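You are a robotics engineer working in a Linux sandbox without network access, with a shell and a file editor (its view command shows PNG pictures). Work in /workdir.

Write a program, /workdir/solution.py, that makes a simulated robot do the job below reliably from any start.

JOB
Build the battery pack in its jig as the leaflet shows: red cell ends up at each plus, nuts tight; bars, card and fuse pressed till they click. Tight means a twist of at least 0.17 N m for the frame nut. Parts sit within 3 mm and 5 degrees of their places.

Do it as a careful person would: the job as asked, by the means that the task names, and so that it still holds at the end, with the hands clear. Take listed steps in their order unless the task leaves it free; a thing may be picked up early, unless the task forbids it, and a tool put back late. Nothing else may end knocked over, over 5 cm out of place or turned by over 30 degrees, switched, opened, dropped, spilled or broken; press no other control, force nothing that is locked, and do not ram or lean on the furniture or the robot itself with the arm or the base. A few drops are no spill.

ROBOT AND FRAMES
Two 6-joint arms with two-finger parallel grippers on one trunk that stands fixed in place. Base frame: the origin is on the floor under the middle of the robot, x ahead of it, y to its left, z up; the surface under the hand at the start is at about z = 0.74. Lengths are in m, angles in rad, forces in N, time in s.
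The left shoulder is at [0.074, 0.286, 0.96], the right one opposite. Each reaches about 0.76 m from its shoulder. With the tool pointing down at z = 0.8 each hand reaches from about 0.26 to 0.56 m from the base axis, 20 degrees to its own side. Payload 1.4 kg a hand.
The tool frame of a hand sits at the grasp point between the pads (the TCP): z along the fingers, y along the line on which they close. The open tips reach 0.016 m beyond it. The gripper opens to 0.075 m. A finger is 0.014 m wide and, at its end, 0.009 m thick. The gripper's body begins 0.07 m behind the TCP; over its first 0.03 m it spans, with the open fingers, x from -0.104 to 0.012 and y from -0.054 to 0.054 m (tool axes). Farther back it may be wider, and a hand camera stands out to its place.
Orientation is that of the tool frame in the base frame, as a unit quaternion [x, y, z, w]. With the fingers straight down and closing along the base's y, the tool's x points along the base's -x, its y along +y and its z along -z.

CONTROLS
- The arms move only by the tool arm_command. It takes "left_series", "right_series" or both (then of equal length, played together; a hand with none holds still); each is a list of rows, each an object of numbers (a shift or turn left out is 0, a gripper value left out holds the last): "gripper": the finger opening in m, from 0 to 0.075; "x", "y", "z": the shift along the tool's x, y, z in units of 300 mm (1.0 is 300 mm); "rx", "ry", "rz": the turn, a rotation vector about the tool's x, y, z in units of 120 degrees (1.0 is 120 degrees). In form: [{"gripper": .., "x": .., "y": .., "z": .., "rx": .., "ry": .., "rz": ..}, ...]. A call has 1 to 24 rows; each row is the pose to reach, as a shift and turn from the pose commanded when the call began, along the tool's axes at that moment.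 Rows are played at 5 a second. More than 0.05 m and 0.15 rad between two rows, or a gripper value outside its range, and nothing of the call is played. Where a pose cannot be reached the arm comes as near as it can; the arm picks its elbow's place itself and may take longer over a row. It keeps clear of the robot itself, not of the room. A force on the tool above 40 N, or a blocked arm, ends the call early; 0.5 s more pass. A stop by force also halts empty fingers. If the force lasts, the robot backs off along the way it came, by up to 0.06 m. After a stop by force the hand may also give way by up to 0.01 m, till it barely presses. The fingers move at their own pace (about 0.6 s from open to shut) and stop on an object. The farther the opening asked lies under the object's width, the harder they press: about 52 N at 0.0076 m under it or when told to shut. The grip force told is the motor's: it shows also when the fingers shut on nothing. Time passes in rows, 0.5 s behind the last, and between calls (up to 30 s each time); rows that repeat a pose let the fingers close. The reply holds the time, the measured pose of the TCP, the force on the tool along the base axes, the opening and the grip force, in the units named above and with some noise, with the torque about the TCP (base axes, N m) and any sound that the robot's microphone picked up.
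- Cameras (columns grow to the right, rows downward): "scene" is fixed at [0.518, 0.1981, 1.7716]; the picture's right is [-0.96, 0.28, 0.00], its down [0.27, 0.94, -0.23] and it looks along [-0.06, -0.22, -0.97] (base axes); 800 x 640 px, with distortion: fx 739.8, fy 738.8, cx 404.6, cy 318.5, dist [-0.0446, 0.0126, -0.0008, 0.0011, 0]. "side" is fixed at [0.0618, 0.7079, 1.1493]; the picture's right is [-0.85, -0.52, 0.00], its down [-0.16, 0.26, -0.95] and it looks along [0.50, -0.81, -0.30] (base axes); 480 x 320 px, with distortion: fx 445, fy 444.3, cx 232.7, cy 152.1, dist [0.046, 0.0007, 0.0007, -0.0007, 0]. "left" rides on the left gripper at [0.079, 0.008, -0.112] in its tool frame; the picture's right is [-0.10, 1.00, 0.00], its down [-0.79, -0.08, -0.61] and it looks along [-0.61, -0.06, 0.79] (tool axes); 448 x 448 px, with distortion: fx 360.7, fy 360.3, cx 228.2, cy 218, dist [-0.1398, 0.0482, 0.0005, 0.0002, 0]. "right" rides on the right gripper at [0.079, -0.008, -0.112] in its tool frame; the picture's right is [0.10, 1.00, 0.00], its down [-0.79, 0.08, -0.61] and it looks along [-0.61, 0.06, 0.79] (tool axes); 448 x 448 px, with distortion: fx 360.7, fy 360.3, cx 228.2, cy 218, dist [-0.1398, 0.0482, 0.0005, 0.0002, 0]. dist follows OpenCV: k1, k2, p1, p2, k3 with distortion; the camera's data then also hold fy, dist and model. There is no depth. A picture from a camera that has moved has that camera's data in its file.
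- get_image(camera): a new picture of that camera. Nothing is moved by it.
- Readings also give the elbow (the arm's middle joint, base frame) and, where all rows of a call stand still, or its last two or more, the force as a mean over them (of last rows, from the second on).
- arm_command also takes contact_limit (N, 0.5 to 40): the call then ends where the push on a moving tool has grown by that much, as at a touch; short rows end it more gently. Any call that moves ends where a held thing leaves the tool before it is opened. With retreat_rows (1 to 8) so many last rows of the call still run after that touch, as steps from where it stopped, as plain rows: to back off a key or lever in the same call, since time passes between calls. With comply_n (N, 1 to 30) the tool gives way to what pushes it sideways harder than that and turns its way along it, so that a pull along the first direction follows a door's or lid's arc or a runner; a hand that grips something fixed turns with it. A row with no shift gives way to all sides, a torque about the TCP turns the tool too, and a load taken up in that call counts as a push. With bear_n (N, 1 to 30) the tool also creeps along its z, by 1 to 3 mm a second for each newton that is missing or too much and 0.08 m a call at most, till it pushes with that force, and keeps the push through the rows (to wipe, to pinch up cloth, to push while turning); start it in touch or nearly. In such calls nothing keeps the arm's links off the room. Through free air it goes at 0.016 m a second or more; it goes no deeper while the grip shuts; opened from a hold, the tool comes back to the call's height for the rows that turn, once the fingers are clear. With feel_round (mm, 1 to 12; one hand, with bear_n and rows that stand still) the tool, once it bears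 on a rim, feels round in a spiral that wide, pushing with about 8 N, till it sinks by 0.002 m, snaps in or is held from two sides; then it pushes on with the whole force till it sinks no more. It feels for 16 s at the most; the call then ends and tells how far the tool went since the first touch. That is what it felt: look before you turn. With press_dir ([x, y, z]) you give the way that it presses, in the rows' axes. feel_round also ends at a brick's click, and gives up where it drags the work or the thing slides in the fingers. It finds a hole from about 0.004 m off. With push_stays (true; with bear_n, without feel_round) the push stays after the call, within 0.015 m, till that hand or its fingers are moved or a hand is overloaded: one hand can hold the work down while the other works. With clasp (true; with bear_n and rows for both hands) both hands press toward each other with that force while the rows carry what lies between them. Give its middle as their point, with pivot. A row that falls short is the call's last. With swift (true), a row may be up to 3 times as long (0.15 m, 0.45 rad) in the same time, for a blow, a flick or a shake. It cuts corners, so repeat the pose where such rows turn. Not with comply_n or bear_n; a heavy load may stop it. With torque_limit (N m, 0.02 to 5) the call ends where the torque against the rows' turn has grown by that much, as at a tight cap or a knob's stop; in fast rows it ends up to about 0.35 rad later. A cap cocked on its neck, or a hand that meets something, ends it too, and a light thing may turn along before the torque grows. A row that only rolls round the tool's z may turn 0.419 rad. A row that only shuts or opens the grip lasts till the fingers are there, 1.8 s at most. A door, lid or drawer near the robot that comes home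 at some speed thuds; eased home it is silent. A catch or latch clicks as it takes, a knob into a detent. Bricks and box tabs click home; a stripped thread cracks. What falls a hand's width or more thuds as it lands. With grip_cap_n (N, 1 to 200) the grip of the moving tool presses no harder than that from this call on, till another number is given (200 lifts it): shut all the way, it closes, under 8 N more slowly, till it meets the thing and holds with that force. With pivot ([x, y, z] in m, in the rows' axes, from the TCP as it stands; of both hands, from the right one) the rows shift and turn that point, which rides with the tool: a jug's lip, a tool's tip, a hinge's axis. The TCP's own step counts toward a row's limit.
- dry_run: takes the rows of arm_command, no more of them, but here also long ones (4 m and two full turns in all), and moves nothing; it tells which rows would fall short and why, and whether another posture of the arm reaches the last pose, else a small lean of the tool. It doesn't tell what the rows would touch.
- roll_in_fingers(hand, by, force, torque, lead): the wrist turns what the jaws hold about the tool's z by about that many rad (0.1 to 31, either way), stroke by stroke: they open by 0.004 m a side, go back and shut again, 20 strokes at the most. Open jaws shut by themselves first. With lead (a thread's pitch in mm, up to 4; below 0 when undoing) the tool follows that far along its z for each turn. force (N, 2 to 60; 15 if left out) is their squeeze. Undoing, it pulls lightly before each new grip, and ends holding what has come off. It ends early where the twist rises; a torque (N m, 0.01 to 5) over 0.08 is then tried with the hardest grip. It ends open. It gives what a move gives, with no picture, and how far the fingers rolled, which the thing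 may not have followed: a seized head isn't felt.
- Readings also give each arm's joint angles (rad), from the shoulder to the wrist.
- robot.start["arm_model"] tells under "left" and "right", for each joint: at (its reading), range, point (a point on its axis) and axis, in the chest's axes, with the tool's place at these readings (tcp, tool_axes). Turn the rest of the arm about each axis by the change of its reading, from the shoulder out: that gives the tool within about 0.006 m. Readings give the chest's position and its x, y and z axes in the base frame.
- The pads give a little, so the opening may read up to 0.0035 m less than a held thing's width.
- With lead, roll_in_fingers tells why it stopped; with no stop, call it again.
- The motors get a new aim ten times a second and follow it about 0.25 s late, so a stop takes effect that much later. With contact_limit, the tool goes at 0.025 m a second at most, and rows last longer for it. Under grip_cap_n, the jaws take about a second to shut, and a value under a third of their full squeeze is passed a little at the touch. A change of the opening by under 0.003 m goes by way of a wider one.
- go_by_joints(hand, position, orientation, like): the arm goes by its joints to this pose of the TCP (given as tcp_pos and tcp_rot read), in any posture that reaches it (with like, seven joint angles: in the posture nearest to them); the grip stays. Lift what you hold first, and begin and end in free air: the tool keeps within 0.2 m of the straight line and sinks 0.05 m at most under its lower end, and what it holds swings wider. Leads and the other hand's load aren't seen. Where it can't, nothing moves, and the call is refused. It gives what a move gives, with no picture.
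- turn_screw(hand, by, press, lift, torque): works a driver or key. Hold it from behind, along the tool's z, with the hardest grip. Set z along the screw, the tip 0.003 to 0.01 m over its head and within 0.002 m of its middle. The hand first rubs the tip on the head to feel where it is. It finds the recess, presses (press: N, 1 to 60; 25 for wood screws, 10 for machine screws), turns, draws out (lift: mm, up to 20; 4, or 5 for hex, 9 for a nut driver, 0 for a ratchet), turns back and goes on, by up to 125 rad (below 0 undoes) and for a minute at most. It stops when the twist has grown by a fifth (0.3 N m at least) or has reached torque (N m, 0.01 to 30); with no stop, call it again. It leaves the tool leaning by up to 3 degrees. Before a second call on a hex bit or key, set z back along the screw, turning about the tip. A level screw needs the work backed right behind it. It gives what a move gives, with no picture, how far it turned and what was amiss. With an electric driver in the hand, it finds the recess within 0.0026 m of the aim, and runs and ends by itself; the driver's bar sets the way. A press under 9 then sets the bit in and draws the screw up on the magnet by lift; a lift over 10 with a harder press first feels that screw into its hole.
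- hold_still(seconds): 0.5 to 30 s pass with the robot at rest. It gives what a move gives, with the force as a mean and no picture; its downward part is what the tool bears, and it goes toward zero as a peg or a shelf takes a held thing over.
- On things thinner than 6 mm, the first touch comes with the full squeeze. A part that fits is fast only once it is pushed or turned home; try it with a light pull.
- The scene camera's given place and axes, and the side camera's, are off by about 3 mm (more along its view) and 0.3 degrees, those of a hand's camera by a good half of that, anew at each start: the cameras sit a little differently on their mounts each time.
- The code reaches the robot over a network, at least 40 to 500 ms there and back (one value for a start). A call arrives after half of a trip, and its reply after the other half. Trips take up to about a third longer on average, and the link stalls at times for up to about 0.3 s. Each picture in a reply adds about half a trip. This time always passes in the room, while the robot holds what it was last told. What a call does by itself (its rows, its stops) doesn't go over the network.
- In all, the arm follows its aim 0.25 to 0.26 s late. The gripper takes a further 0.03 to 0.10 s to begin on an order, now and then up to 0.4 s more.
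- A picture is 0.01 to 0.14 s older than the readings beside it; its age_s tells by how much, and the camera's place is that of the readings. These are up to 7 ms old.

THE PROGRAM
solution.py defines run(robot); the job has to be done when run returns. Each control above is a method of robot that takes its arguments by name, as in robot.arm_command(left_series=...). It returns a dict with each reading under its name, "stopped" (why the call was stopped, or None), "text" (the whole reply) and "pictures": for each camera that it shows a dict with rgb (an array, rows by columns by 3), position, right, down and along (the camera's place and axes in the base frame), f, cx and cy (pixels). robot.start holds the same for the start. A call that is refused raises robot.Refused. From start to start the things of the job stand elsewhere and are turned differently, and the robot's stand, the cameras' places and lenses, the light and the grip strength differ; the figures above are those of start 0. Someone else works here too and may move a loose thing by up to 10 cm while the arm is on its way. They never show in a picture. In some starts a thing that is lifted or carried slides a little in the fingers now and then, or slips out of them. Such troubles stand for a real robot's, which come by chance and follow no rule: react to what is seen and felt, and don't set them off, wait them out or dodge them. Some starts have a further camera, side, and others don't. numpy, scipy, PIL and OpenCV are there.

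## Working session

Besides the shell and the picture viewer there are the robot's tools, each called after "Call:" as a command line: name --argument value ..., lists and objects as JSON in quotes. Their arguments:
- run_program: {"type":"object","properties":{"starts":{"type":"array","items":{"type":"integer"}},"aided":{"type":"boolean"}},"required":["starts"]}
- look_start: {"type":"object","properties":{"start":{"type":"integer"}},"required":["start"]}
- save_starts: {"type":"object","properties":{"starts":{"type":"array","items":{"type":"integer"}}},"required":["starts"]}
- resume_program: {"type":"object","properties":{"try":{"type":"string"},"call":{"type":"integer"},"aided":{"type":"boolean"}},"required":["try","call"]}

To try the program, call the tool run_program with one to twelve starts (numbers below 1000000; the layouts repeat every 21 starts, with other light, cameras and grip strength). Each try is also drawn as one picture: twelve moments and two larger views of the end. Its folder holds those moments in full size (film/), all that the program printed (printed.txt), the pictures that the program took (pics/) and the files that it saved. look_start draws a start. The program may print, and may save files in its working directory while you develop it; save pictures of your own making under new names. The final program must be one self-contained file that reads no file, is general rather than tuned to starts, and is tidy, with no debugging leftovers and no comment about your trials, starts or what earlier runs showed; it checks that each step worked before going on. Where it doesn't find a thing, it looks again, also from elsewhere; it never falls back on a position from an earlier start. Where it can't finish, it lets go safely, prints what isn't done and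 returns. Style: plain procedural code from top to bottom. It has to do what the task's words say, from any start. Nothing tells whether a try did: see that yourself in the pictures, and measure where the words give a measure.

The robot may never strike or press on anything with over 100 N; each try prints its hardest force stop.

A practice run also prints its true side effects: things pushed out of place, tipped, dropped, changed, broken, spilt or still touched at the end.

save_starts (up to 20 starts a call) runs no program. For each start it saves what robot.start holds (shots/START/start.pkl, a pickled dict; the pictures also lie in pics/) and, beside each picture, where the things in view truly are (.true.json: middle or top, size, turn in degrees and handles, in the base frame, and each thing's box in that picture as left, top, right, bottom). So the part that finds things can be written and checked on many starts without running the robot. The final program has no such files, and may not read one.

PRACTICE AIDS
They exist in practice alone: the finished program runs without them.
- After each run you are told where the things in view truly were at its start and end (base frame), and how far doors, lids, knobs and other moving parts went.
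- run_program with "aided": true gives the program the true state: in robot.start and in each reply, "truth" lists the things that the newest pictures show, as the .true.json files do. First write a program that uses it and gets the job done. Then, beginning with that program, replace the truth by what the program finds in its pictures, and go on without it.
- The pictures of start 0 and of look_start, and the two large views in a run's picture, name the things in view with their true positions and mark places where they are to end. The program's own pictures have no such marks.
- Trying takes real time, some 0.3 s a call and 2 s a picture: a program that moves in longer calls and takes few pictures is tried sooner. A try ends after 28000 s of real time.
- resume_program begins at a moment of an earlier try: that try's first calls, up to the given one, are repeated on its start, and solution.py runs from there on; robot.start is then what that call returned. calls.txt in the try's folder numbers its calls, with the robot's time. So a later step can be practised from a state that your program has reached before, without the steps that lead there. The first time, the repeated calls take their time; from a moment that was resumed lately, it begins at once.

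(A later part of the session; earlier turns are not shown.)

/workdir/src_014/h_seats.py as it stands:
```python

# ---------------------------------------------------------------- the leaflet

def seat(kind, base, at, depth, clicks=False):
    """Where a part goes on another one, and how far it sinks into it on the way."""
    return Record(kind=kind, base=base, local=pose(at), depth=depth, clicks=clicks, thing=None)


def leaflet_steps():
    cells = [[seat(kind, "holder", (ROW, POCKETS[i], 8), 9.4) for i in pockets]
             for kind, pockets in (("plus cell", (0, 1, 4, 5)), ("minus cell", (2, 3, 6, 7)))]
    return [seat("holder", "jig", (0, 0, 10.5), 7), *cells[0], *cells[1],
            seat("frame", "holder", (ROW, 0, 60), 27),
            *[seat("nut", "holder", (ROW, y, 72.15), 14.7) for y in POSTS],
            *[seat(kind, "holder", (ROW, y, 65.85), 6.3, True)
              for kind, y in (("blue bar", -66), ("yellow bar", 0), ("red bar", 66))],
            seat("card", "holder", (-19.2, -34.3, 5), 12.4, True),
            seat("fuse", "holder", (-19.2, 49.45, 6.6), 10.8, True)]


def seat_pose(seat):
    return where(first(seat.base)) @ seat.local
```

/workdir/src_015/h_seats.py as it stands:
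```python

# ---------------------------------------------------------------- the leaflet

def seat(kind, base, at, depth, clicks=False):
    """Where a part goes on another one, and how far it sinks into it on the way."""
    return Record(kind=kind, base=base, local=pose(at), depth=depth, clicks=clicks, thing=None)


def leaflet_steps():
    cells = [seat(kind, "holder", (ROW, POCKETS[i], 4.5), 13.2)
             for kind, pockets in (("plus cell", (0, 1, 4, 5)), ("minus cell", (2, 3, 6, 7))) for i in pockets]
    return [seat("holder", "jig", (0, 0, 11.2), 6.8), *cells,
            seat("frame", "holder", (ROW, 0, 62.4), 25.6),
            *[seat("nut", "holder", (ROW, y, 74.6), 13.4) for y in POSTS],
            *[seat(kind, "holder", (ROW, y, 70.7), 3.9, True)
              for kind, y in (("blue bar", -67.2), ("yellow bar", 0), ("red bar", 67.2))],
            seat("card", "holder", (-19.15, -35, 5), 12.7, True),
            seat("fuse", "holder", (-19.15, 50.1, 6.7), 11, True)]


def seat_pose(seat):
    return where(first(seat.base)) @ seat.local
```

View /workdir/v/a.png

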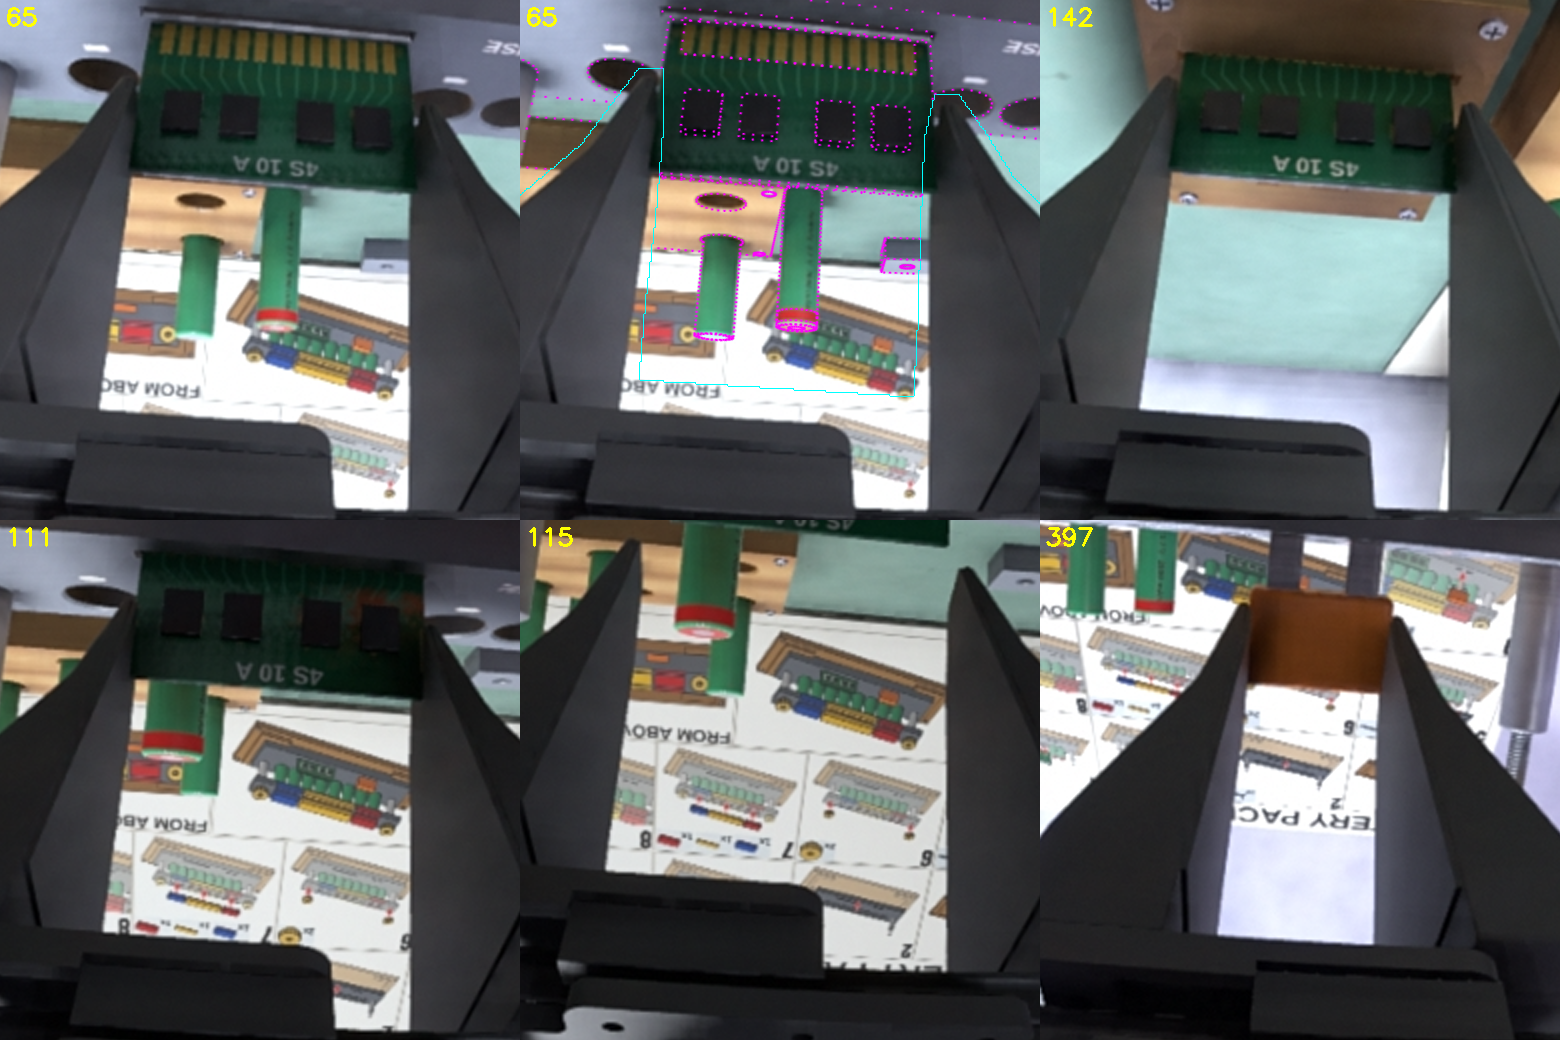

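```bash
cd /workdir; ls; wc -l src/*.py dev/*.py; cat build.py; cat dev/hooks.py; cat dev/short.py; cat dev/run1.py; cat ev.sh lg.sh
```

```text
ba0.py
ba1.py
ba2.py
bb0.py
bb1.py
bb2.py
build.py
c1.py
collect.py
cp.py
crop.py
cs.py
cs2.py
d1.py
d2.py
dd.py
dev
e1.py
e2.py
e3.py
e4.py
e5.py
ed.py
ev.sh
ex.py
fit.py
g1.py
g2.py
k1.py
k2.py
k3.py
kin.py
lg.sh
lib.py
mod.py
p1.py
p2.py
pics
q.py
rk.py
runs
sh.py
shots
solution.py
src
src_014
src_015
st.py
start0
t1.py
t2.py
t3.py
t4.py
t5.py
u.py
v
   79 src/a_geom.py
  155 src/b_parts.py
  186 src/c_filter.py
   13 src/col.py
  278 src/d_vision.py
  268 src/e_find.py
  270 src/f_plan.py
  147 src/g_move.py
   27 src/h_seats.py
  134 src/i_look.py
  212 src/j_skills.py
   26 dev/dry.py
   80 dev/hooks.py
    9 dev/run1.py
   33 dev/servo.py
   18 dev/short.py
   19 dev/side.py
 1954 total
import sys,glob,os
parts=['a_geom','col']+sorted(os.path.basename(p)[:-3] for p in glob.glob('/workdir/src/[b-y]_*.py'))
text=''.join(open(f'/workdir/src/{p}.py').read() for p in parts if os.path.exists(f'/workdir/src/{p}.py'))
for extra in sys.argv[1:]: text+='\n\n'+open(extra).read()
open('/workdir/solution.py','w').write(text.rstrip()+'\n')
print(len(text.splitlines()),'lines')
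import pickle,os,time,traceback
from PIL import Image
np.set_printoptions(linewidth=200,suppress=True,precision=2)
D=Record(n=0,t=0,t0=time.time(),pics=0)
def fmt(v): return '['+' '.join(f'{x:.1f}' for x in v)+']'
def six(v): return fmt(np.asarray(v)*[1,1,1,57.3,57.3,57.3])
class Spy:
    def __init__(s,r): s.r=r; s.start=r.start; s.Refused=r.Refused
    def __getattr__(s,name):
        f=getattr(s.r,name)
        def g(**k):
            r=f(**k); D.n+=1
            if 'time' in r:
                D.t=r['time']; h=k.get('hand') or ('left' if 'left_series' in k else 'right'); rows=k.get(h+'_series',[])
                std=('time','left','right','chest')
                extra=[l for l in r['text'].split('\n') if not l.startswith(std) or 'hand' in l[:12]]
                last=[rows[-1].get(c,0)*300 for c in 'xyz'] if rows else []
                a=[x for x in world.arms if x.name==h][0]
                print(f"  {D.n} t{D.t:.0f} {name[:4]} {h[0]} n{len(rows)} d{fmt(a.read[:3,:3]@last) if rows else ''} got{fmt(read_pose(r,h)[:3,3]-a.read[:3,3])} F{fmt(r[h+'_wrist_force'])} gap{r[h+'_finger_gap']*1000:.1f}",{a:b for a,b in k.items() if 'series' not in a} or '',r['stopped'] or '',*extra)
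            elif name=='dry_run': print(' ',D.n,'dry',r['text'][:100])
            return r
        return g
def draw(shot,s=2):
    im=cv2.resize(np.uint8(shot.rgb),None,fx=s,fy=s,interpolation=cv2.INTER_CUBIC)
    pl=placed(known())
    if pl:
        sg=in_sight(shot,where(shot.camera),pl,pl)
        for p in pixels_of(shot,sg.edges[:,:3]): cv2.circle(im,tuple(np.round(((p+.5)*s-.5)*16).astype(int)),9,(255,0,255),-1,cv2.LINE_AA,4)
    return im
def state():
    return {k:v for k,v in world.__dict__.items() if k not in('robot','last')}
def slim():
    for t in world.things: t.__dict__.pop('grips',None); t.__dict__.pop('result',None)
def checkpoint(extra=None):
    slim(); pickle.dump((state(),D.n,extra),open(f'ck{D.n:04d}.pkl','wb')); print('CHECKPOINT',D.n,f'real {time.time()-D.t0:.0f}s')
_develop=develop
def develop(picture,camera):
    shapes=[t.__dict__.pop('shape') for t in world.things]; slim()
    pickle.dump((picture,camera,state()),open(f'p{D.n:04d}.pkl','wb'))
    for t,s in zip(world.things,shapes): t.shape=s
    return _develop(picture,camera)
_look=look
def look(arm):
    before=where(arm); loc=[t.local for t in world.things]
    shot=_look(arm); out=[]
    for t,l in zip(world.things,loc):
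        if t.found and t.seen is not None:
            d=offset(l,t.local); big=length(d[:3])>.4 or t is arm.held
            if big or not t.seen: out.append(f"{t.kind}{'' if t.seen else '!!'} {t.result.support:.2f}/{t.result.colour:.2f}"+(six(d) if big else '') if t.result else t.kind+'!!none')
    print(f'  {D.n} look {arm.name[0]} hand',six(offset(before,where(arm))),' '.join(out))
    return shot
_pick=pick
def pick(leg):
    pit=lambda M:round(np.arctan2(-M[2,0],-M[2,2])/DEG)
    print(f"PICK {leg.thing.kind} {leg.arm.name} at{fmt(where(leg.thing)[:3,3])} cost {leg.cost:.1f} legs {len(leg.legs)} pitch {pit(where(leg.thing)@leg.grip)}/{pit(pose_of(leg.spot)@leg.grip)} pad{fmt(apply(leg.grip,(0,0,PAD)))}")
    return _pick(leg)
def restore(robot,path):
    st,D.n,extra=pickle.load(open(path,'rb')); world.__dict__.update(st); world.robot=robot
    for t in world.things: t.shape=shape_of(t.kind)
    for s,n in zip(world.seats,leaflet_steps()): s.__dict__.update({k:v for k,v in n.__dict__.items() if k!='thing'})
    return extra
_so=standing_out
def standing_out(thing,spot):
    v=_so(thing,spot); d=offset(pose_of(spot),where(thing)); print(f'      out {v:.1f} {thing.kind}',fmt(where(thing)[:3,3]-pose_of(spot)[:3,3]),fmt(where(spot.base)[:3,:3].T@pose_of(spot)[:3,:3]@d[3:]*57.3)); return v
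_bd=bear_down
def bear_down(arm,force,**o):
    if arm.held and hasattr(D,'spot'): print('      from',fmt(where(arm.held)[:3,3]-pose_of(D.spot)[:3,3]))
    _bd(arm,force,**o)
    if arm.held and hasattr(D,'spot'): print('      to  ',fmt(where(arm.held)[:3,3]-pose_of(D.spot)[:3,3]))
_lu=line_up
def line_up(arm,spot): D.spot=spot; return _lu(arm,spot)
_pd=plan_drag
def plan_drag(thing):
    w=_pd(thing); M=where(thing)@w[1]; print('DRAG',thing.kind,w[0].name,fmt(where(thing)[:3,3]),'shift',fmt(w[2]),'z',M[:3,2],'x',M[:3,0]); return w
_lose=lose
def lose(thing): print('LOSE',thing.kind,fmt(where(thing)[:3,3])); _lose(thing)
_search=search
def search(shot,thing,turns,least):
    _search(shot,thing,turns,least)
    if D.n>8: print('   search',thing.kind,least,thing.seen,[(round(r[0],2),fmt((where(r[1])@r[2])[:3,3]),round(r[2][2,2],1)) for r in world.last[:2]])
_hm=height_map
def height_map(things):
    extra=[]
    if world.seats[0].thing and any(t is world.seats[0].thing for t in things):
        for s in world.seats[9:15]:
            if not s.thing: extra.append(Record(kind='x',shape=shape_of(s.kind),parent=world.seats[0].thing,local=s.local,slot=slice(STATES-6,STATES)))
    return _hm(list(things)+extra)
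def run(robot):
    robot=Spy(robot); k=int(os.getcwd().split('start')[-1])%21
    try:
        set_up(robot); get_bearings()
        checkpoint(); fill_seat(world.seats[0])
        if k in (0,17):
            t=first('frame' if k==0 else 'yellow bar'); a=where(t); drag(t); survey(); print('DRAGGED',six(offset(a,where(t))))
        for seat in world.seats[-2:]:
            checkpoint(); print('SEAT',seat.kind,fill_seat(seat))
        checkpoint(); [park(a) for a in world.arms]; look_from_above()
    except Exception: traceback.print_exc(file=__import__('sys').stdout)
def run(robot):
    robot=Spy(robot)
    set_up(robot); get_bearings()
    print([(t.kind,t.found) for t in world.things if not t.found])
    try:
        for seat in world.seats:
            checkpoint(); fill_seat(seat)
        checkpoint(); look_from_above()
    except Exception: traceback.print_exc(file=__import__('sys').stdout)
#!/bin/bash
# key events
/workdir/lg.sh $1 $2 $3 | grep -v "^  [0-9]* \(look\|dry\)\|^   search\|CHECKP" | awk '!/^  [0-9]+ t/ || /bear_n|heard|FORCE|roll|stopped|blocked/' | sed 's/ n10 d\[[^]]*\]//; s/F\[[^]]*\] //' | cut -c1-${W:-170} | uniq
#!/bin/bash
# lg.sh run [from] [to]
f=/workdir/runs/$1/log.txt; [ -f $f ] || f=/workdir/runs/$1/printed.txt
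sed -e "s/; the commanded pose is now the measured one//g; s/, 'press_dir': \[[^]]*\]//; s/stopped in row [0-9]* ([a-z]* hand): //g; s/stops so far: [0-9]*, the hardest at [0-9]* N//; s/np.float64//g; s/ (the readings are from after the stop)//g; s/it sank and bears again, or is held from two sides/SANK/g; s/the [a-z]* tool went since the first touch://; s/the force on the tool passed its limit at/FORCE/g; s/ arm_ / /; s/-0\.0/0/g; s/ 0\.0/ 0/g" $f | awk -v a=${2:-0} -v b=${3:-99999} '{ if ($1 ~ /^[0-9]+$/) n=$1+0; if (n>=a && n<=b) print }' | cut -c1-${W:-260}
```

```bash
cd /workdir; cat src/a_geom.py src/b_parts.py src/c_filter.py
```

```text
"""Builds the battery pack in its jig, step by step as the leaflet shows.

Every part has a small edge-and-colour model. One Kalman filter holds the poses of the parts
together with the errors of the arms and cameras, and each picture updates it. A planner picks
the hand and the grasp for each part, by way of the table where one grasp will not do.
Lengths are in mm and angles in rad, unless a name says otherwise.
"""
from functools import cache
from types import SimpleNamespace as Record

import cv2
import numpy as np
from scipy.spatial.transform import Rotation

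cv2.setNumThreads(1)
DEG = np.pi / 180
world = Record()


class Trouble(Exception):
    """A step did not work out."""


# ---------------------------------------------------------------- poses

def pose(at=(0, 0, 0), turn=(0, 0, 0)):
    matrix = np.eye(4)
    matrix[:3, :3] = cv2.Rodrigues(np.array(turn, float))[0]
    matrix[:3, 3] = at
    return matrix


def pose_of_axes(axes, at):
    u, _, vt = np.linalg.svd(np.transpose(axes))
    matrix = pose(at)
    matrix[:3, :3] = u @ vt
    return matrix


def moved(matrix, step):
    return matrix @ pose(step[:3], step[3:])


def offset(a, b):
    """The shift and turn that lead from pose a to pose b, in a's axes."""
    step = np.linalg.inv(a) @ b
    return np.r_[step[:3, 3], Rotation.from_matrix(step[:3, :3]).as_rotvec()]


def apply(matrix, points):
    return np.asarray(points) @ matrix[:3, :3].T + matrix[:3, 3]


def adjoint(matrix):
    """Turns a small motion given in this frame into one given in the outer frame."""
    turn = matrix[:3, :3]
    return np.block([[turn, np.cross(matrix[:3, 3], turn.T).T], [np.zeros((3, 3)), turn]])


def raised(matrix, height):
    return pose((0, 0, height)) @ matrix


def pointing_down(at, yaw=0.0, pitch=0.0):
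    return pose(at, (0, 0, yaw)) @ pose(turn=(0, np.pi - pitch, 0))


def length(vectors):
    return np.linalg.norm(vectors, axis=-1)


def lattice(*axes):
    return np.stack(np.meshgrid(*axes, indexing="ij"), -1).reshape(-1, len(axes))


def evenly(low, high, step):
    count = max(1, round((high - low) / step))
    return low + (np.arange(count) + 0.5) * (high - low) / count


# ---------------------------------------------------------------- the parts
# A part is made of boxes and upright rods; x is its depth, y its length, z = 0 its underside.
# Very thin ones are prints and hole rims.

def box(x, y, z, colour=None):
    low, high = np.array([np.sort(s) if np.ndim(s) else (-s, s) for s in (x, y, z)], float).T
    return Record(low=low, high=high, colour=colour, round=False)


def rod(x, y, radius, z, colour=None):
    solid = box((x - radius, x + radius), (y - radius, y + radius), z, colour)
    solid.round = True
    return solid


def skin(level):
    return level - 0.1, level + 0.1


def screws(x, y, level):
    return [rod(a * x, b * y, 2.6, skin(level + 0.6)) for a in BOTH for b in BOTH]


def bar(pegs, colour):
    half = 11.2 * pegs - 2.55
    return [box(7.9, half, (5.85, 16.4), colour), box(7.9, half, (3.85, 5.85)),
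            *[rod(0, y, 3.3, (0, 3.85)) for y in evenly(-11.2 * pegs, 11.2 * pegs, 22.4)]]


def cell(band, *top):
    return [rod(0, 0, 9, (0, 64.8), "green"), rod(0, 0, 9.05, band, "red"), *top]


BOTH = (-1, 1)
ROW = 13
POCKETS = [78.4 - 22.4 * i for i in range(8)]
POSTS = (108, -108)
RACK_HOLES = [(a * 27.8, y) for a in BOTH for y in (-75, -25, 25, 75)]
STRIPES = (((47, 88), "red"), (43, "yellow"), ((-88, -47), "blue"))
SOLIDS = {
    "jig": [box(44.7, 144.6, (0, 11), "wood"), *screws(39.5, 139.3, 11)]
    + [box(37.8, (b * 123.7, b * 131.5), (11, 18), "wood") for b in BOTH]
    + [box((a * 29.4, a * 37.8), (b * 85.5, b * 123.7), (11, 18), "wood") for a in BOTH for b in BOTH],
    "cell rack": [box(50, 100.1, (0, 21.7), "wood"), *screws(44, 94, 21.7)]
    + [rod(x, y, 10.3, skin(21.7)) for x, y in RACK_HOLES],
    "card rack": [box(50, 40, (0, 16.9), "wood"), *screws(44, 34, 16.9), box((-26.9, -23.1), 31.8, skin(16.9))]
    + [box((27.5, 31.1), (b * 3.3, b * 12.8), skin(16.9)) for b in BOTH],
    "holder": [box(28.1, 122, (0, 17.7), "grey"), box((-21, -17.3), (-65.6, -4.3), skin(17.7))]
    + [box((-20.8, -17.6), (y - 4, y + 4), skin(17.7)) for y in (42.1, 58.1)]
    + [rod(ROW, y, 9.5, skin(17.7)) for y in POCKETS]
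    + [rod(ROW, y, 6.45, (17.7, 61), "grey") for y in POSTS]
    + [rod(ROW, y, 2.9, (61, 88)) for y in POSTS],
    "frame": [box(15.15, 121.9, (0, 12.3), "grey")]
    + [rod(0, y, 4.8, skin(12.3)) for y in POCKETS] + [rod(0, y, 3.8, skin(12.3)) for y in POSTS]
    + [box((a * 10.85, a * 15.25), y, skin(12.3), colour) for a in BOTH for y, colour in STRIPES]
    + [box(skin(a * 15.15), y, (0, 12.3), colour) for a in BOTH for y, colour in STRIPES],
    "plus cell": cell((58.1, 63.1), rod(0, 0, 8, skin(64.8), "red"), rod(0, 0, 3.5, skin(64.9))),
    "minus cell": cell((1.7, 6.7), rod(0, 0, 7.55, skin(64.8), "silver")),
    "nut": [rod(0, 0, 11.75, (5.9, 15.7), "brass"), rod(0, 0, 6.8, (0, 5.9)), rod(0, 0, 3.8, skin(15.7))],
    "blue bar": bar(2, "blue"),
    "yellow bar": bar(4, "yellow"),
    "red bar": bar(2, "red"),
    "card": [box(0.8, 29.85, (0, 37.9), "green"), box((0.8, 3.35), 27.5, (16.3, 37)),
             box(skin(-0.8), 26.1, (0, 9))]
    + [box((-3, -0.8), (y - 3.9, y + 3.9), (19.1, 28.7)) for y in (-20, -8, 8, 20)],
    "fuse": [box(3.85, 14.5, (11, 30.6), "orange")]
    + [box(0.45, (b * 4.7, b * 11.5), (0, 11), "silver") for b in BOTH],
}


def is_round(kind):
    return kind.endswith(("cell", "nut"))


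def is_print(solid):
    return min(solid.high - solid.low) < 0.5


def outline_of(solid):
    """The corners of a solid's cross-section."""
    middle, half = (solid.high + solid.low)[:2] / 2, (solid.high - solid.low)[:2] / 2
    if not solid.round:
        return middle + half * np.array([(-1, -1), (1, -1), (1, 1), (-1, 1)])
    angles = np.arange(24) * np.pi / 12
    return middle + 1.005 * half * np.c_[np.cos(angles), np.sin(angles)]


def is_inside(solid, points, margin):
    away = np.abs(points - (solid.high + solid.low) / 2) / ((solid.high - solid.low) / 2 + margin)
    return (away.max(1) < 1) & ((length(away[:, :2]) < 1) | (not solid.round))


def edges_of(solid, step):
    """Rows of point, direction times length, the two face normals, and 1 if it is only a contour."""
    rows, up = [], np.array([0, 0, 1.0])
    size = solid.high - solid.low
    ring = np.c_[outline_of(solid), np.zeros(24 if solid.round else 4)]
    sides = np.roll(ring, -1, 0) - ring
    normals = np.cross(sides, up) / length(sides)[:, None]

    def line(start, along, face, other, contour=0):
        parts = evenly(0, 1, step / length(along))
        rows.extend(np.r_[start + part * along, along / len(parts), face, other, contour] for part in parts)

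    for i, (corner, side) in enumerate(zip(ring, sides)):
        if length(side) > 1 or solid.round:
            line(corner + solid.high[2] * up, side, up, normals[i])
            if size[2] > 1:
                line(corner + solid.low[2] * up, side, -up, normals[i])
        if size[2] > 1:
            line(corner + solid.low[2] * up, size[2] * up, normals[i - 1], normals[i], solid.round)
    return np.array(rows)


def faces_of(solid, step):
    """Rows of point and normal, spread over the surface."""
    rows = []
    for axis in (2,) if solid.round else (0, 1, 2):
        for sign, level in ((-1, solid.low[axis]), (1, solid.high[axis])):
            spans = [[level] if k == axis else evenly(solid.low[k], solid.high[k], step) for k in range(3)]
            rows += [np.r_[point, sign * np.eye(3)[axis]] for point in lattice(*spans)]
    if solid.round and not is_print(solid):
        ring = outline_of(solid)[::2]
        normals = (ring - ring.mean(0)) / length(ring - ring.mean(0))[:, None]
        rows += [np.r_[point, z, normal, 0] for point, normal in zip(0.99 * ring + 0.01 * ring.mean(0), normals)
                 for z in evenly(solid.low[2], solid.high[2], step)]
    rows = np.array(rows)
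    return rows[is_inside(solid, rows[:, :3], 0.01)]


@cache
def shape_of(kind):
    solids = SOLIDS[kind]
    corners = [np.array([(*xy, z) for xy in outline_of(s) for z in (s.low[2], s.high[2])]) for s in solids]
    low, high = np.vstack(corners).min(0), np.vstack(corners).max(0)
    step = 2 if length(high - low) < 100 else 3.5
    edges, probes, colours = [], [], []
    for solid in solids:
        lines, faces = edges_of(solid, step), faces_of(solid, step)
        for other in solids:
            if other is not solid:
                margin = 1.5 * (is_print(other) and not is_print(solid))
                faces = faces[~is_inside(other, faces[:, :3] + 0.05 * faces[:, 3:], margin)]
                covered = is_inside(other, lines[:, :3] + 0.3 * (lines[:, 6:9] - lines[:, 9:12]), 0) & (lines[:, 12] == 0)
                lines[covered, 6:9] = lines[covered, 9:12]
        edges.append(lines)
        if solid.colour:
            probes.append(faces)
            colours += [list(COLOURS).index(solid.colour)] * len(faces)
    return Record(edges=np.vstack(edges), probes=np.vstack(probes), colours=np.array(colours),
                  solids=[s for s in solids if not is_print(s)],
                  corners=[c for c, s in zip(corners, solids) if not is_print(s)],
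                  middle=(low + high) / 2, radius=length(high - low) / 2)


# ---------------------------------------------------------------- the arms

# Cross-sections of a finger in the tool frame: its far edge x, its thickness, and z.
FINGER = [(-4.6, 2.5, 15.3), (-17.8, 5.2, 0.7), (-29, 7.4, -12.3), (-55, 18.7, -39.5), (-94, 25, -55), (-94, 28, -63)]
FINGER_BACK = 6.4
FINGER_OUTLINE = np.array([(-41.1, 1.7, -25.2), (-17.8, 0.1, 0.7), (-4.6, 0.1, 15.2), (5.3, 0.2, 15.4),
                           (6.5, 2.4, 14.8), (6.1, 3.7, 9.5), (6.3, 7.4, -12.3), (6.5, 18.7, -39.5)])


def hand_blocks(gap):
    """The fingers, body, motor, boom and camera of a hand, each as eight corners in the tool frame."""
    blocks = []
    for side in BOTH:
        cuts = [lattice([z], (x, FINGER_BACK), side * (gap / 2 + np.array([0, thick]))) for x, thick, z in FINGER]
        blocks += [np.roll(np.vstack(pair), -1, 1) for pair in zip(cuts, cuts[1:])]
    camera = apply(pose((79, 0, -112), (0, -0.66, 0)), lattice((-12, 12), (-21, 21), (-23, 0)))
    return blocks + [lattice((-98, 8), (-54, 54), (-100, -63)), lattice((-76, -10), (-33, 33), (-205, -100)),
                     lattice((-10, 79), (-14, 14), (-129, -115)), camera]


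def chain(arm, joints):
    """The tool's pose at these joint angles, and the motion that each joint gives it."""
    link, motions = np.eye(4), []
    for axis, point, angle in zip(arm.axes, arm.points, joints - arm.at):
        along = link[:3, :3] @ axis
        motions.append(np.r_[np.cross(apply(link, point), along), along])
        link = link @ pose(point, axis * angle) @ pose(-point)
    return link @ arm.tool, np.transpose(motions)


def bends(arm, tools):
    """The angles between the links that bring the tool to each of these poses."""
    shoulder, upper, fore, neck = arm.links
    x, y, height = np.moveaxis(tools[..., :3, :3] @ arm.wrist + tools[..., :3, 3] - arm.foot, -1, 0)
    swing = np.arctan2(y, x)
    cos, sin = np.cos(swing)[..., None], np.sin(swing)[..., None]
    outward = cos * tools[..., 0, :3] + sin * tools[..., 1, :3]
    sideways = cos * tools[..., 1, :3] - sin * tools[..., 0, :3]
    lean = np.arctan2(outward[..., 2], -tools[..., 2, 2])
    hinge = np.cos(lean)[..., None] * outward + np.sin(lean)[..., None] * tools[..., 2, :3]
    out, up = np.hypot(x, y) - shoulder - neck * np.sin(lean), height + neck * np.cos(lean)
    elbow = np.arccos(np.clip((out ** 2 + up ** 2 - upper ** 2 - fore ** 2) / (2 * upper * fore), -1, 1))
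    lift = np.arctan2(out, up) - np.arctan2(fore * np.sin(elbow), upper + fore * np.cos(elbow))
    return np.stack([swing, lift, elbow, np.pi - lean - lift - elbow, np.arcsin(np.clip(sideways[..., 2], -1, 1)),
                     np.arctan2(hinge[..., 1], -hinge[..., 0])], -1)


def joints_for(arm, tools):
    return arm.at + arm.signs * (bends(arm, tools) - arm.bends)


def read_pose(reply, name):
    return pose(1000 * np.array(reply[name + "_tcp_pos"]), Rotation.from_quat(reply[name + "_tcp_rot"]).as_rotvec())


def camera_pose(picture):
    return pose_of_axes([picture["right"], picture["down"], picture["along"]], 1000 * np.array(picture["position"]))


def add_arm(name, side, start):
    model = start["arm_model"][name]
    used = [i for i, axis in enumerate(model["axis"]) if any(axis)]
    chest = pose_of_axes(start["chest axes"], 1000 * np.array(start["chest position"]))
    axes = np.array(model["axis"])[used] @ chest[:3, :3].T
    points = apply(chest, 1000 * np.array(model["point"])[used])
    tool = chest @ pose_of_axes(model["tool_axes"], 1000 * np.array(model["tcp"]))
    wrist = points[5] + axes[5] * ((points[4] - points[5]) @ axes[5])
    arm = Record(name=name, kind="arm", side=side, axes=axes / length(axes)[:, None], points=points, tool=tool,
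                 at=np.array(model["at"])[used], limits=np.array(model["range"])[used].T,
                 foot=np.r_[points[0, :2], points[1, 2]], wrist=apply(np.linalg.inv(tool), wrist),
                 links=(length((points[1] - points[0])[:2]), *length(np.diff([*points[1:4], wrist], axis=0))),
                 read=read_pose(start, name), gap=1000 * start[name + "_finger_gap"], slot=new_slot(18), held=None)
    arm.bends = bends(arm, tool)
    arm.signs = np.sign([(bends(arm, chain(arm, arm.at + 0.01 * e)[0]) - arm.bends) @ e for e in np.eye(6)])
    usual = pointing_down((400, side * 100, 820))
    arm.usual = joints_for(arm, usual)
    world.spread[arm.slot, arm.slot] = np.diag(np.repeat([0.045, 0.012, PLAY], 6) ** 2)
    arm.base = add_node(None, pose(arm.foot), [25] * 3 + [0.02] * 3)
    arm.mount = np.linalg.inv(arm.read) @ camera_pose(start["pictures"][name])
    arm.camera = add_node(arm, arm.mount, [2] * 3 + [0.004] * 3, balance=None)
    slope = (np.linalg.inv(adjoint(usual)) @ locate_hand(arm, usual)[1])[:3]
    correct(slope, np.zeros(3), 8.0 ** 2 * np.eye(3), 1e3 * np.eye(3))
    return arm


# ---------------------------------------------------------------- the filter
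# A node is a pose on a parent: the table, a hand or another part. An arm has an offset, a gain
# and some play at each joint, which tell where its hand truly is when it is read somewhere.

STATES = 192
PLAY = 0.003


def new_slot(size):
    world.used += size
    return slice(world.used - size, world.used)


def add_node(parent, local, doubt, kind="node", **fields):
    node = Record(slot=new_slot(6), kind=kind, **fields)
    world.nodes.append(node)
    settle(node, parent, local, doubt)
    return node


def settle(node, parent, local, doubt, about=None):
    """Puts a node on a parent anew, forgetting what was known of it."""
    node.parent, node.local = parent, local
    world.spread[node.slot] = world.spread[:, node.slot] = 0
    loosen(node, doubt, about)


def loosen(node, doubt, about=None):
    """Adds doubt along and round the parent's axes, about a point that is given in them."""
    if about is None:
        about = apply(node.local, node.shape.middle if hasattr(node, "shape") else np.zeros(3))
    root = adjoint(np.linalg.inv(node.local) @ pose(about)) * doubt
    root[5] *= not is_round(node.kind)
    world.spread[node.slot, node.slot] += root @ root.T


def locate_hand(arm, read):
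    joints = joints_for(arm, read)
    zero, gain, play = world.state[arm.slot].reshape(3, 6)
    tool, motions = chain(arm, joints + zero + gain * (joints - arm.usual) + play)
    base, slope = locate(arm.base)
    base = base @ pose(-arm.foot)
    slope[:, arm.slot] = adjoint(base) @ np.hstack([motions, motions * (joints - arm.usual), motions])
    return base @ tool, slope


def locate(node):
    """A node's pose in the base frame, and how it moves with the filter's states."""
    if node is None:
        return np.eye(4), np.zeros((6, STATES))
    if node.kind == "arm":
        return locate_hand(node, node.read)
    place, slope = locate(node.parent)
    place = place @ node.local
    slope[:, node.slot] += adjoint(place)
    return place, slope


def where(node):
    return locate(node)[0]


def joints_to_reach(arm, targets):
    """The joint angles that the arm reads when its hand is truly at each of these poses."""
    zero, gain, play = world.state[arm.slot].reshape(3, 6)
    joints = joints_for(arm, pose(arm.foot) @ np.linalg.inv(arm.base.local) @ targets)
    return (joints - zero - play + gain * arm.usual) / (1 + gain)


def reading_for(arm, target):
    return chain(arm, joints_to_reach(arm, target))[0]


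def unsettle(arm, keep=0.3, size=1.7 * PLAY):
    """Forgets how the play in the joints lies, all but a share; a change of the load calls for this."""
    play = slice(arm.slot.stop - 6, arm.slot.stop)
    world.state[play] *= keep
    world.spread[play] *= keep
    world.spread[:, play] *= keep
    world.spread[play, play] += (1 - keep ** 2) * size ** 2 * np.eye(6)


def note_pose(arm, read):
    """Takes a new reading. The play in the joints is the less known the farther they have moved."""
    keep = np.exp(-np.abs(joints_for(arm, read) - joints_for(arm, arm.read)).max() / 0.25)
    unsettle(arm, keep, PLAY)
    arm.read = read


def correct(slope, found, floor, weight):
    """Takes in a best fit that was found with the prior slope . spread . slope' + floor and this information."""
    link = world.spread @ slope.T
    prior = slope @ link + floor
    world.state += link @ np.linalg.solve(prior, found)
    world.spread -= link @ np.linalg.solve(np.eye(len(found)) + weight @ prior, weight) @ link.T
    world.spread = (world.spread + world.spread.T) / 2
    for node in world.nodes:
        node.local = moved(node.local, world.state[node.slot])
        world.state[node.slot] = 0
```

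```bash
cd /workdir; cat src/g_move.py src/h_seats.py
```

```text
# ---------------------------------------------------------------- moving

ROW_UNITS = np.repeat([300, 120 * DEG], 3)


def act(control, **arguments):
    """Calls the robot and takes in its readings."""
    reply = getattr(world.robot, control)(**arguments)
    for arm in world.arms:
        note_pose(arm, read_pose(reply, arm.name))
        arm.gap = 1000 * reply[arm.name + "_finger_gap"]
    world.clicks += "snap" in reply["text"] or "click" in reply["text"]
    return reply


def rows_for(origin, readings):
    return [dict(zip(("x", "y", "z", "rx", "ry", "rz"), map(float, offset(origin, reading) / ROW_UNITS)))
            for reading in readings]


def play(arm, readings, gap=None, **options):
    """Moves a hand through poses that are given as the robot reads them."""
    for start in range(0, len(readings), 24):
        rows = rows_for(readings[start - 1] if start else arm.read, readings[start:start + 24])
        if gap is not None:
            rows[0]["gripper"] = float(np.clip(gap, 0, 75)) / 1000
        reply = act("arm_command", **{arm.name + "_series": rows}, **options)
        if reply["stopped"]:
            break
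    return reply


def between(start, end, step=35.0, turn=0.12):
    """Poses in a straight line after start and up to end."""
    motion = offset(start, end)
    count = int(max(length(motion[:3]) / step, length(motion[3:]) / turn)) + 1
    return [moved(start, motion * (k + 1) / count) for k in range(count)]


def go(arm, target, step=35.0, gap=None, **options):
    """Moves a hand straight to where it truly is at the target."""
    goal = reading_for(arm, target)
    return play(arm, between(arm.read, goal, step) + [goal], gap, **options)


def check_hold(arm):
    if arm.held and arm.gap < arm.held.width - 5:
        raise Trouble(f"the {arm.held.kind} slipped out of the fingers")


def check_move(arm, reply):
    check_hold(arm)
    if reply["stopped"]:
        raise Trouble(f"the {arm.name} arm was stopped: {reply['stopped']}")


def servo(arm, target, within, turn=0.012, tries=4):
    """Corrects a hand till its grasp point, or the foot of what it holds, is at the target.
    The joints stick a little, so the wrist is left alone once it is near enough."""
    point = arm.held.local[:3, 3] if arm.held else np.zeros(3)
    for _ in range(tries):
        shift = apply(target, point) - apply(where(arm), point)
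        if length(offset(where(arm), target)[3:]) > turn or length(shift) > 6:
            goal = reading_for(arm, target)
        elif length(shift * (1, 1, 0.6)) > within:
            joints = joints_for(arm, arm.read)
            motions = chain(arm, joints)[1][:, :3]
            joints[:3] += np.linalg.solve(motions[:3] + np.cross(motions[3:].T, apply(arm.read, point)).T, shift)
            goal = chain(arm, joints)[0]
        else:
            break
        check_move(arm, play(arm, between(arm.read, goal, 10) + [goal]))


def spaced(arm, joints, step, turn):
    """Read poses along a path of joint angles, as far apart as a row may be."""
    poses = [chain(arm, angles)[0] for angles in joints]
    motions = np.array([offset(a, b) for a, b in zip(poses, poses[1:])])
    rows = np.r_[0, np.cumsum(np.maximum(length(motions[:, :3]) / step, length(motions[:, 3:]) / turn))]
    shares = np.linspace(0, 1, int(rows[-1]) + 3)[1:]
    marks = rows[-1] * np.minimum(shares * 1.1, 0.5 + shares / 2)
    return [chain(arm, angles)[0] for angles in np.transpose([np.interp(marks, rows, angle) for angle in joints.T])]


def park_pose(arm):
    return pointing_down((200, arm.side * 520, 980), arm.side * 50 * DEG)


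def path_depth(arm, joints, room):
    """How deep the hand and its load come into the room that other things need."""
    reads = np.array([chain(arm, angles)[0] for angles in joints])
    tools = np.array([locate_hand(arm, read)[0] for read in reads])
    points = hand_points(tools, np.full(len(tools), max(arm.gap, 30)))
    if arm.held:
        load = apply(arm.held.local, arm.held.shape.edges[::3, :3])
        points = np.hstack([points, [apply(tool, load) for tool in tools]])
    body = np.minimum(body_room(reads[[0, -1]]).min(), 170) - body_room(reads)[reads[:, 2, 3] < 930].min(initial=999)
    return max((room[map_cells(points)] + table_level() - points[..., 2]).max(), body - 3)


def route(arm, target):
    """Joint angles that lead up, over everything and down to the target, by the lowest clear way."""
    start, room = where(arm), room_around()[-1]
    ends = [joints_for(arm, arm.read), joints_to_reach(arm, target)]
    drawn_in = joints_for(arm, pointing_down((330, arm.side * 300, 940)))
    shares, ways = np.linspace(0, 1, 41)[:, None], []
    for lift, pull in sorted(lattice(np.arange(0, 141, 20), (0, 0.3, 0.6, 1)), key=lambda way: way @ (1, 150)):
        level = min(start[2, 3], target[2, 3]) + lift
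        up, down = (joints_to_reach(arm, np.array([raised(end, share * max(0, level - end[2, 3])) for share in shares[::4, 0]]))
                    for end in (start, target))
        over = up[-1] + shares * (down[-1] - up[-1])
        over[:, 1:5] += pull * np.sin(np.pi * shares) * (drawn_in - over)[:, 1:5]
        over = np.clip(over, *(arm.limits + [[0.02], [-0.02]]))
        ways.append((path_depth(arm, over, room), np.vstack([ends[0], up[1:-1], over, down[-2:0:-1], ends[1]])))
        if ways[-1][0] <= 0:
            break
    return min(ways, key=lambda way: way[0])[1]


def sweep(arm, joints, gap=None):
    check_move(arm, play(arm, spaced(arm, joints, *((28, 0.11) if arm.held else (40, 0.125))), gap))


def park(arm):
    if length(where(arm)[:3, 3] - park_pose(arm)[:3, 3]) > 100:
        sweep(arm, route(arm, park_pose(arm)))


def travel(arm, target, gap=None):
    """Takes a hand to a pose in free air, with the other one out of the way."""
    for other in world.arms:
        if other is not arm:
            park(other)
    sweep(arm, route(arm, target), gap)


def set_fingers(arm, gap):
    return play(arm, [arm.read] * 3, gap)


def bear_down(arm, force, **options):
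    """Presses straight down with this force."""
    down = [-float(part) for part in where(arm)[2, :3]]
    play(arm, [arm.read] * 10, bear_n=force, press_dir=down, **options)
    unsettle(arm)
    check_hold(arm)

# ---------------------------------------------------------------- the leaflet

def seat(kind, base, at, depth, rest, clicks=False):
    """Where a part goes on another one, how far it sinks into it on the way, and by how much at the
    most it stands out when it has found its way in."""
    return Record(kind=kind, base=base, local=pose(at), depth=depth, rest=rest, clicks=clicks, thing=None)


def leaflet_steps():
    cells = [seat(kind, "holder", (ROW, POCKETS[i], 4.5), 13.2, 4)
             for kind, pockets in (("plus cell", (0, 1, 4, 5)), ("minus cell", (2, 3, 6, 7))) for i in pockets]
    return [seat("holder", "jig", (0, 0, 11.2), 6.8, 3), *cells,
            seat("frame", "holder", (ROW, 0, 62.4), 25.6, 3),
            *[seat("nut", "holder", (ROW, y, 74.6), 13.4, 10) for y in POSTS],
            *[seat(kind, "holder", (ROW, y, 70.7), 3.9, 3, True)
              for kind, y in (("blue bar", -67.2), ("yellow bar", 0), ("red bar", 67.2))],
            seat("card", "holder", (-19.15, -35, 5), 12.7, 8, True),
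            seat("fuse", "holder", (-19.15, 50.1, 6.7), 11, 7.5, True)]


def spot_on(base, local, depth=0, rest=0):
    return Record(base=base, local=local, depth=depth, rest=rest)


def pose_of(spot):
    return where(spot.base) @ spot.local
```

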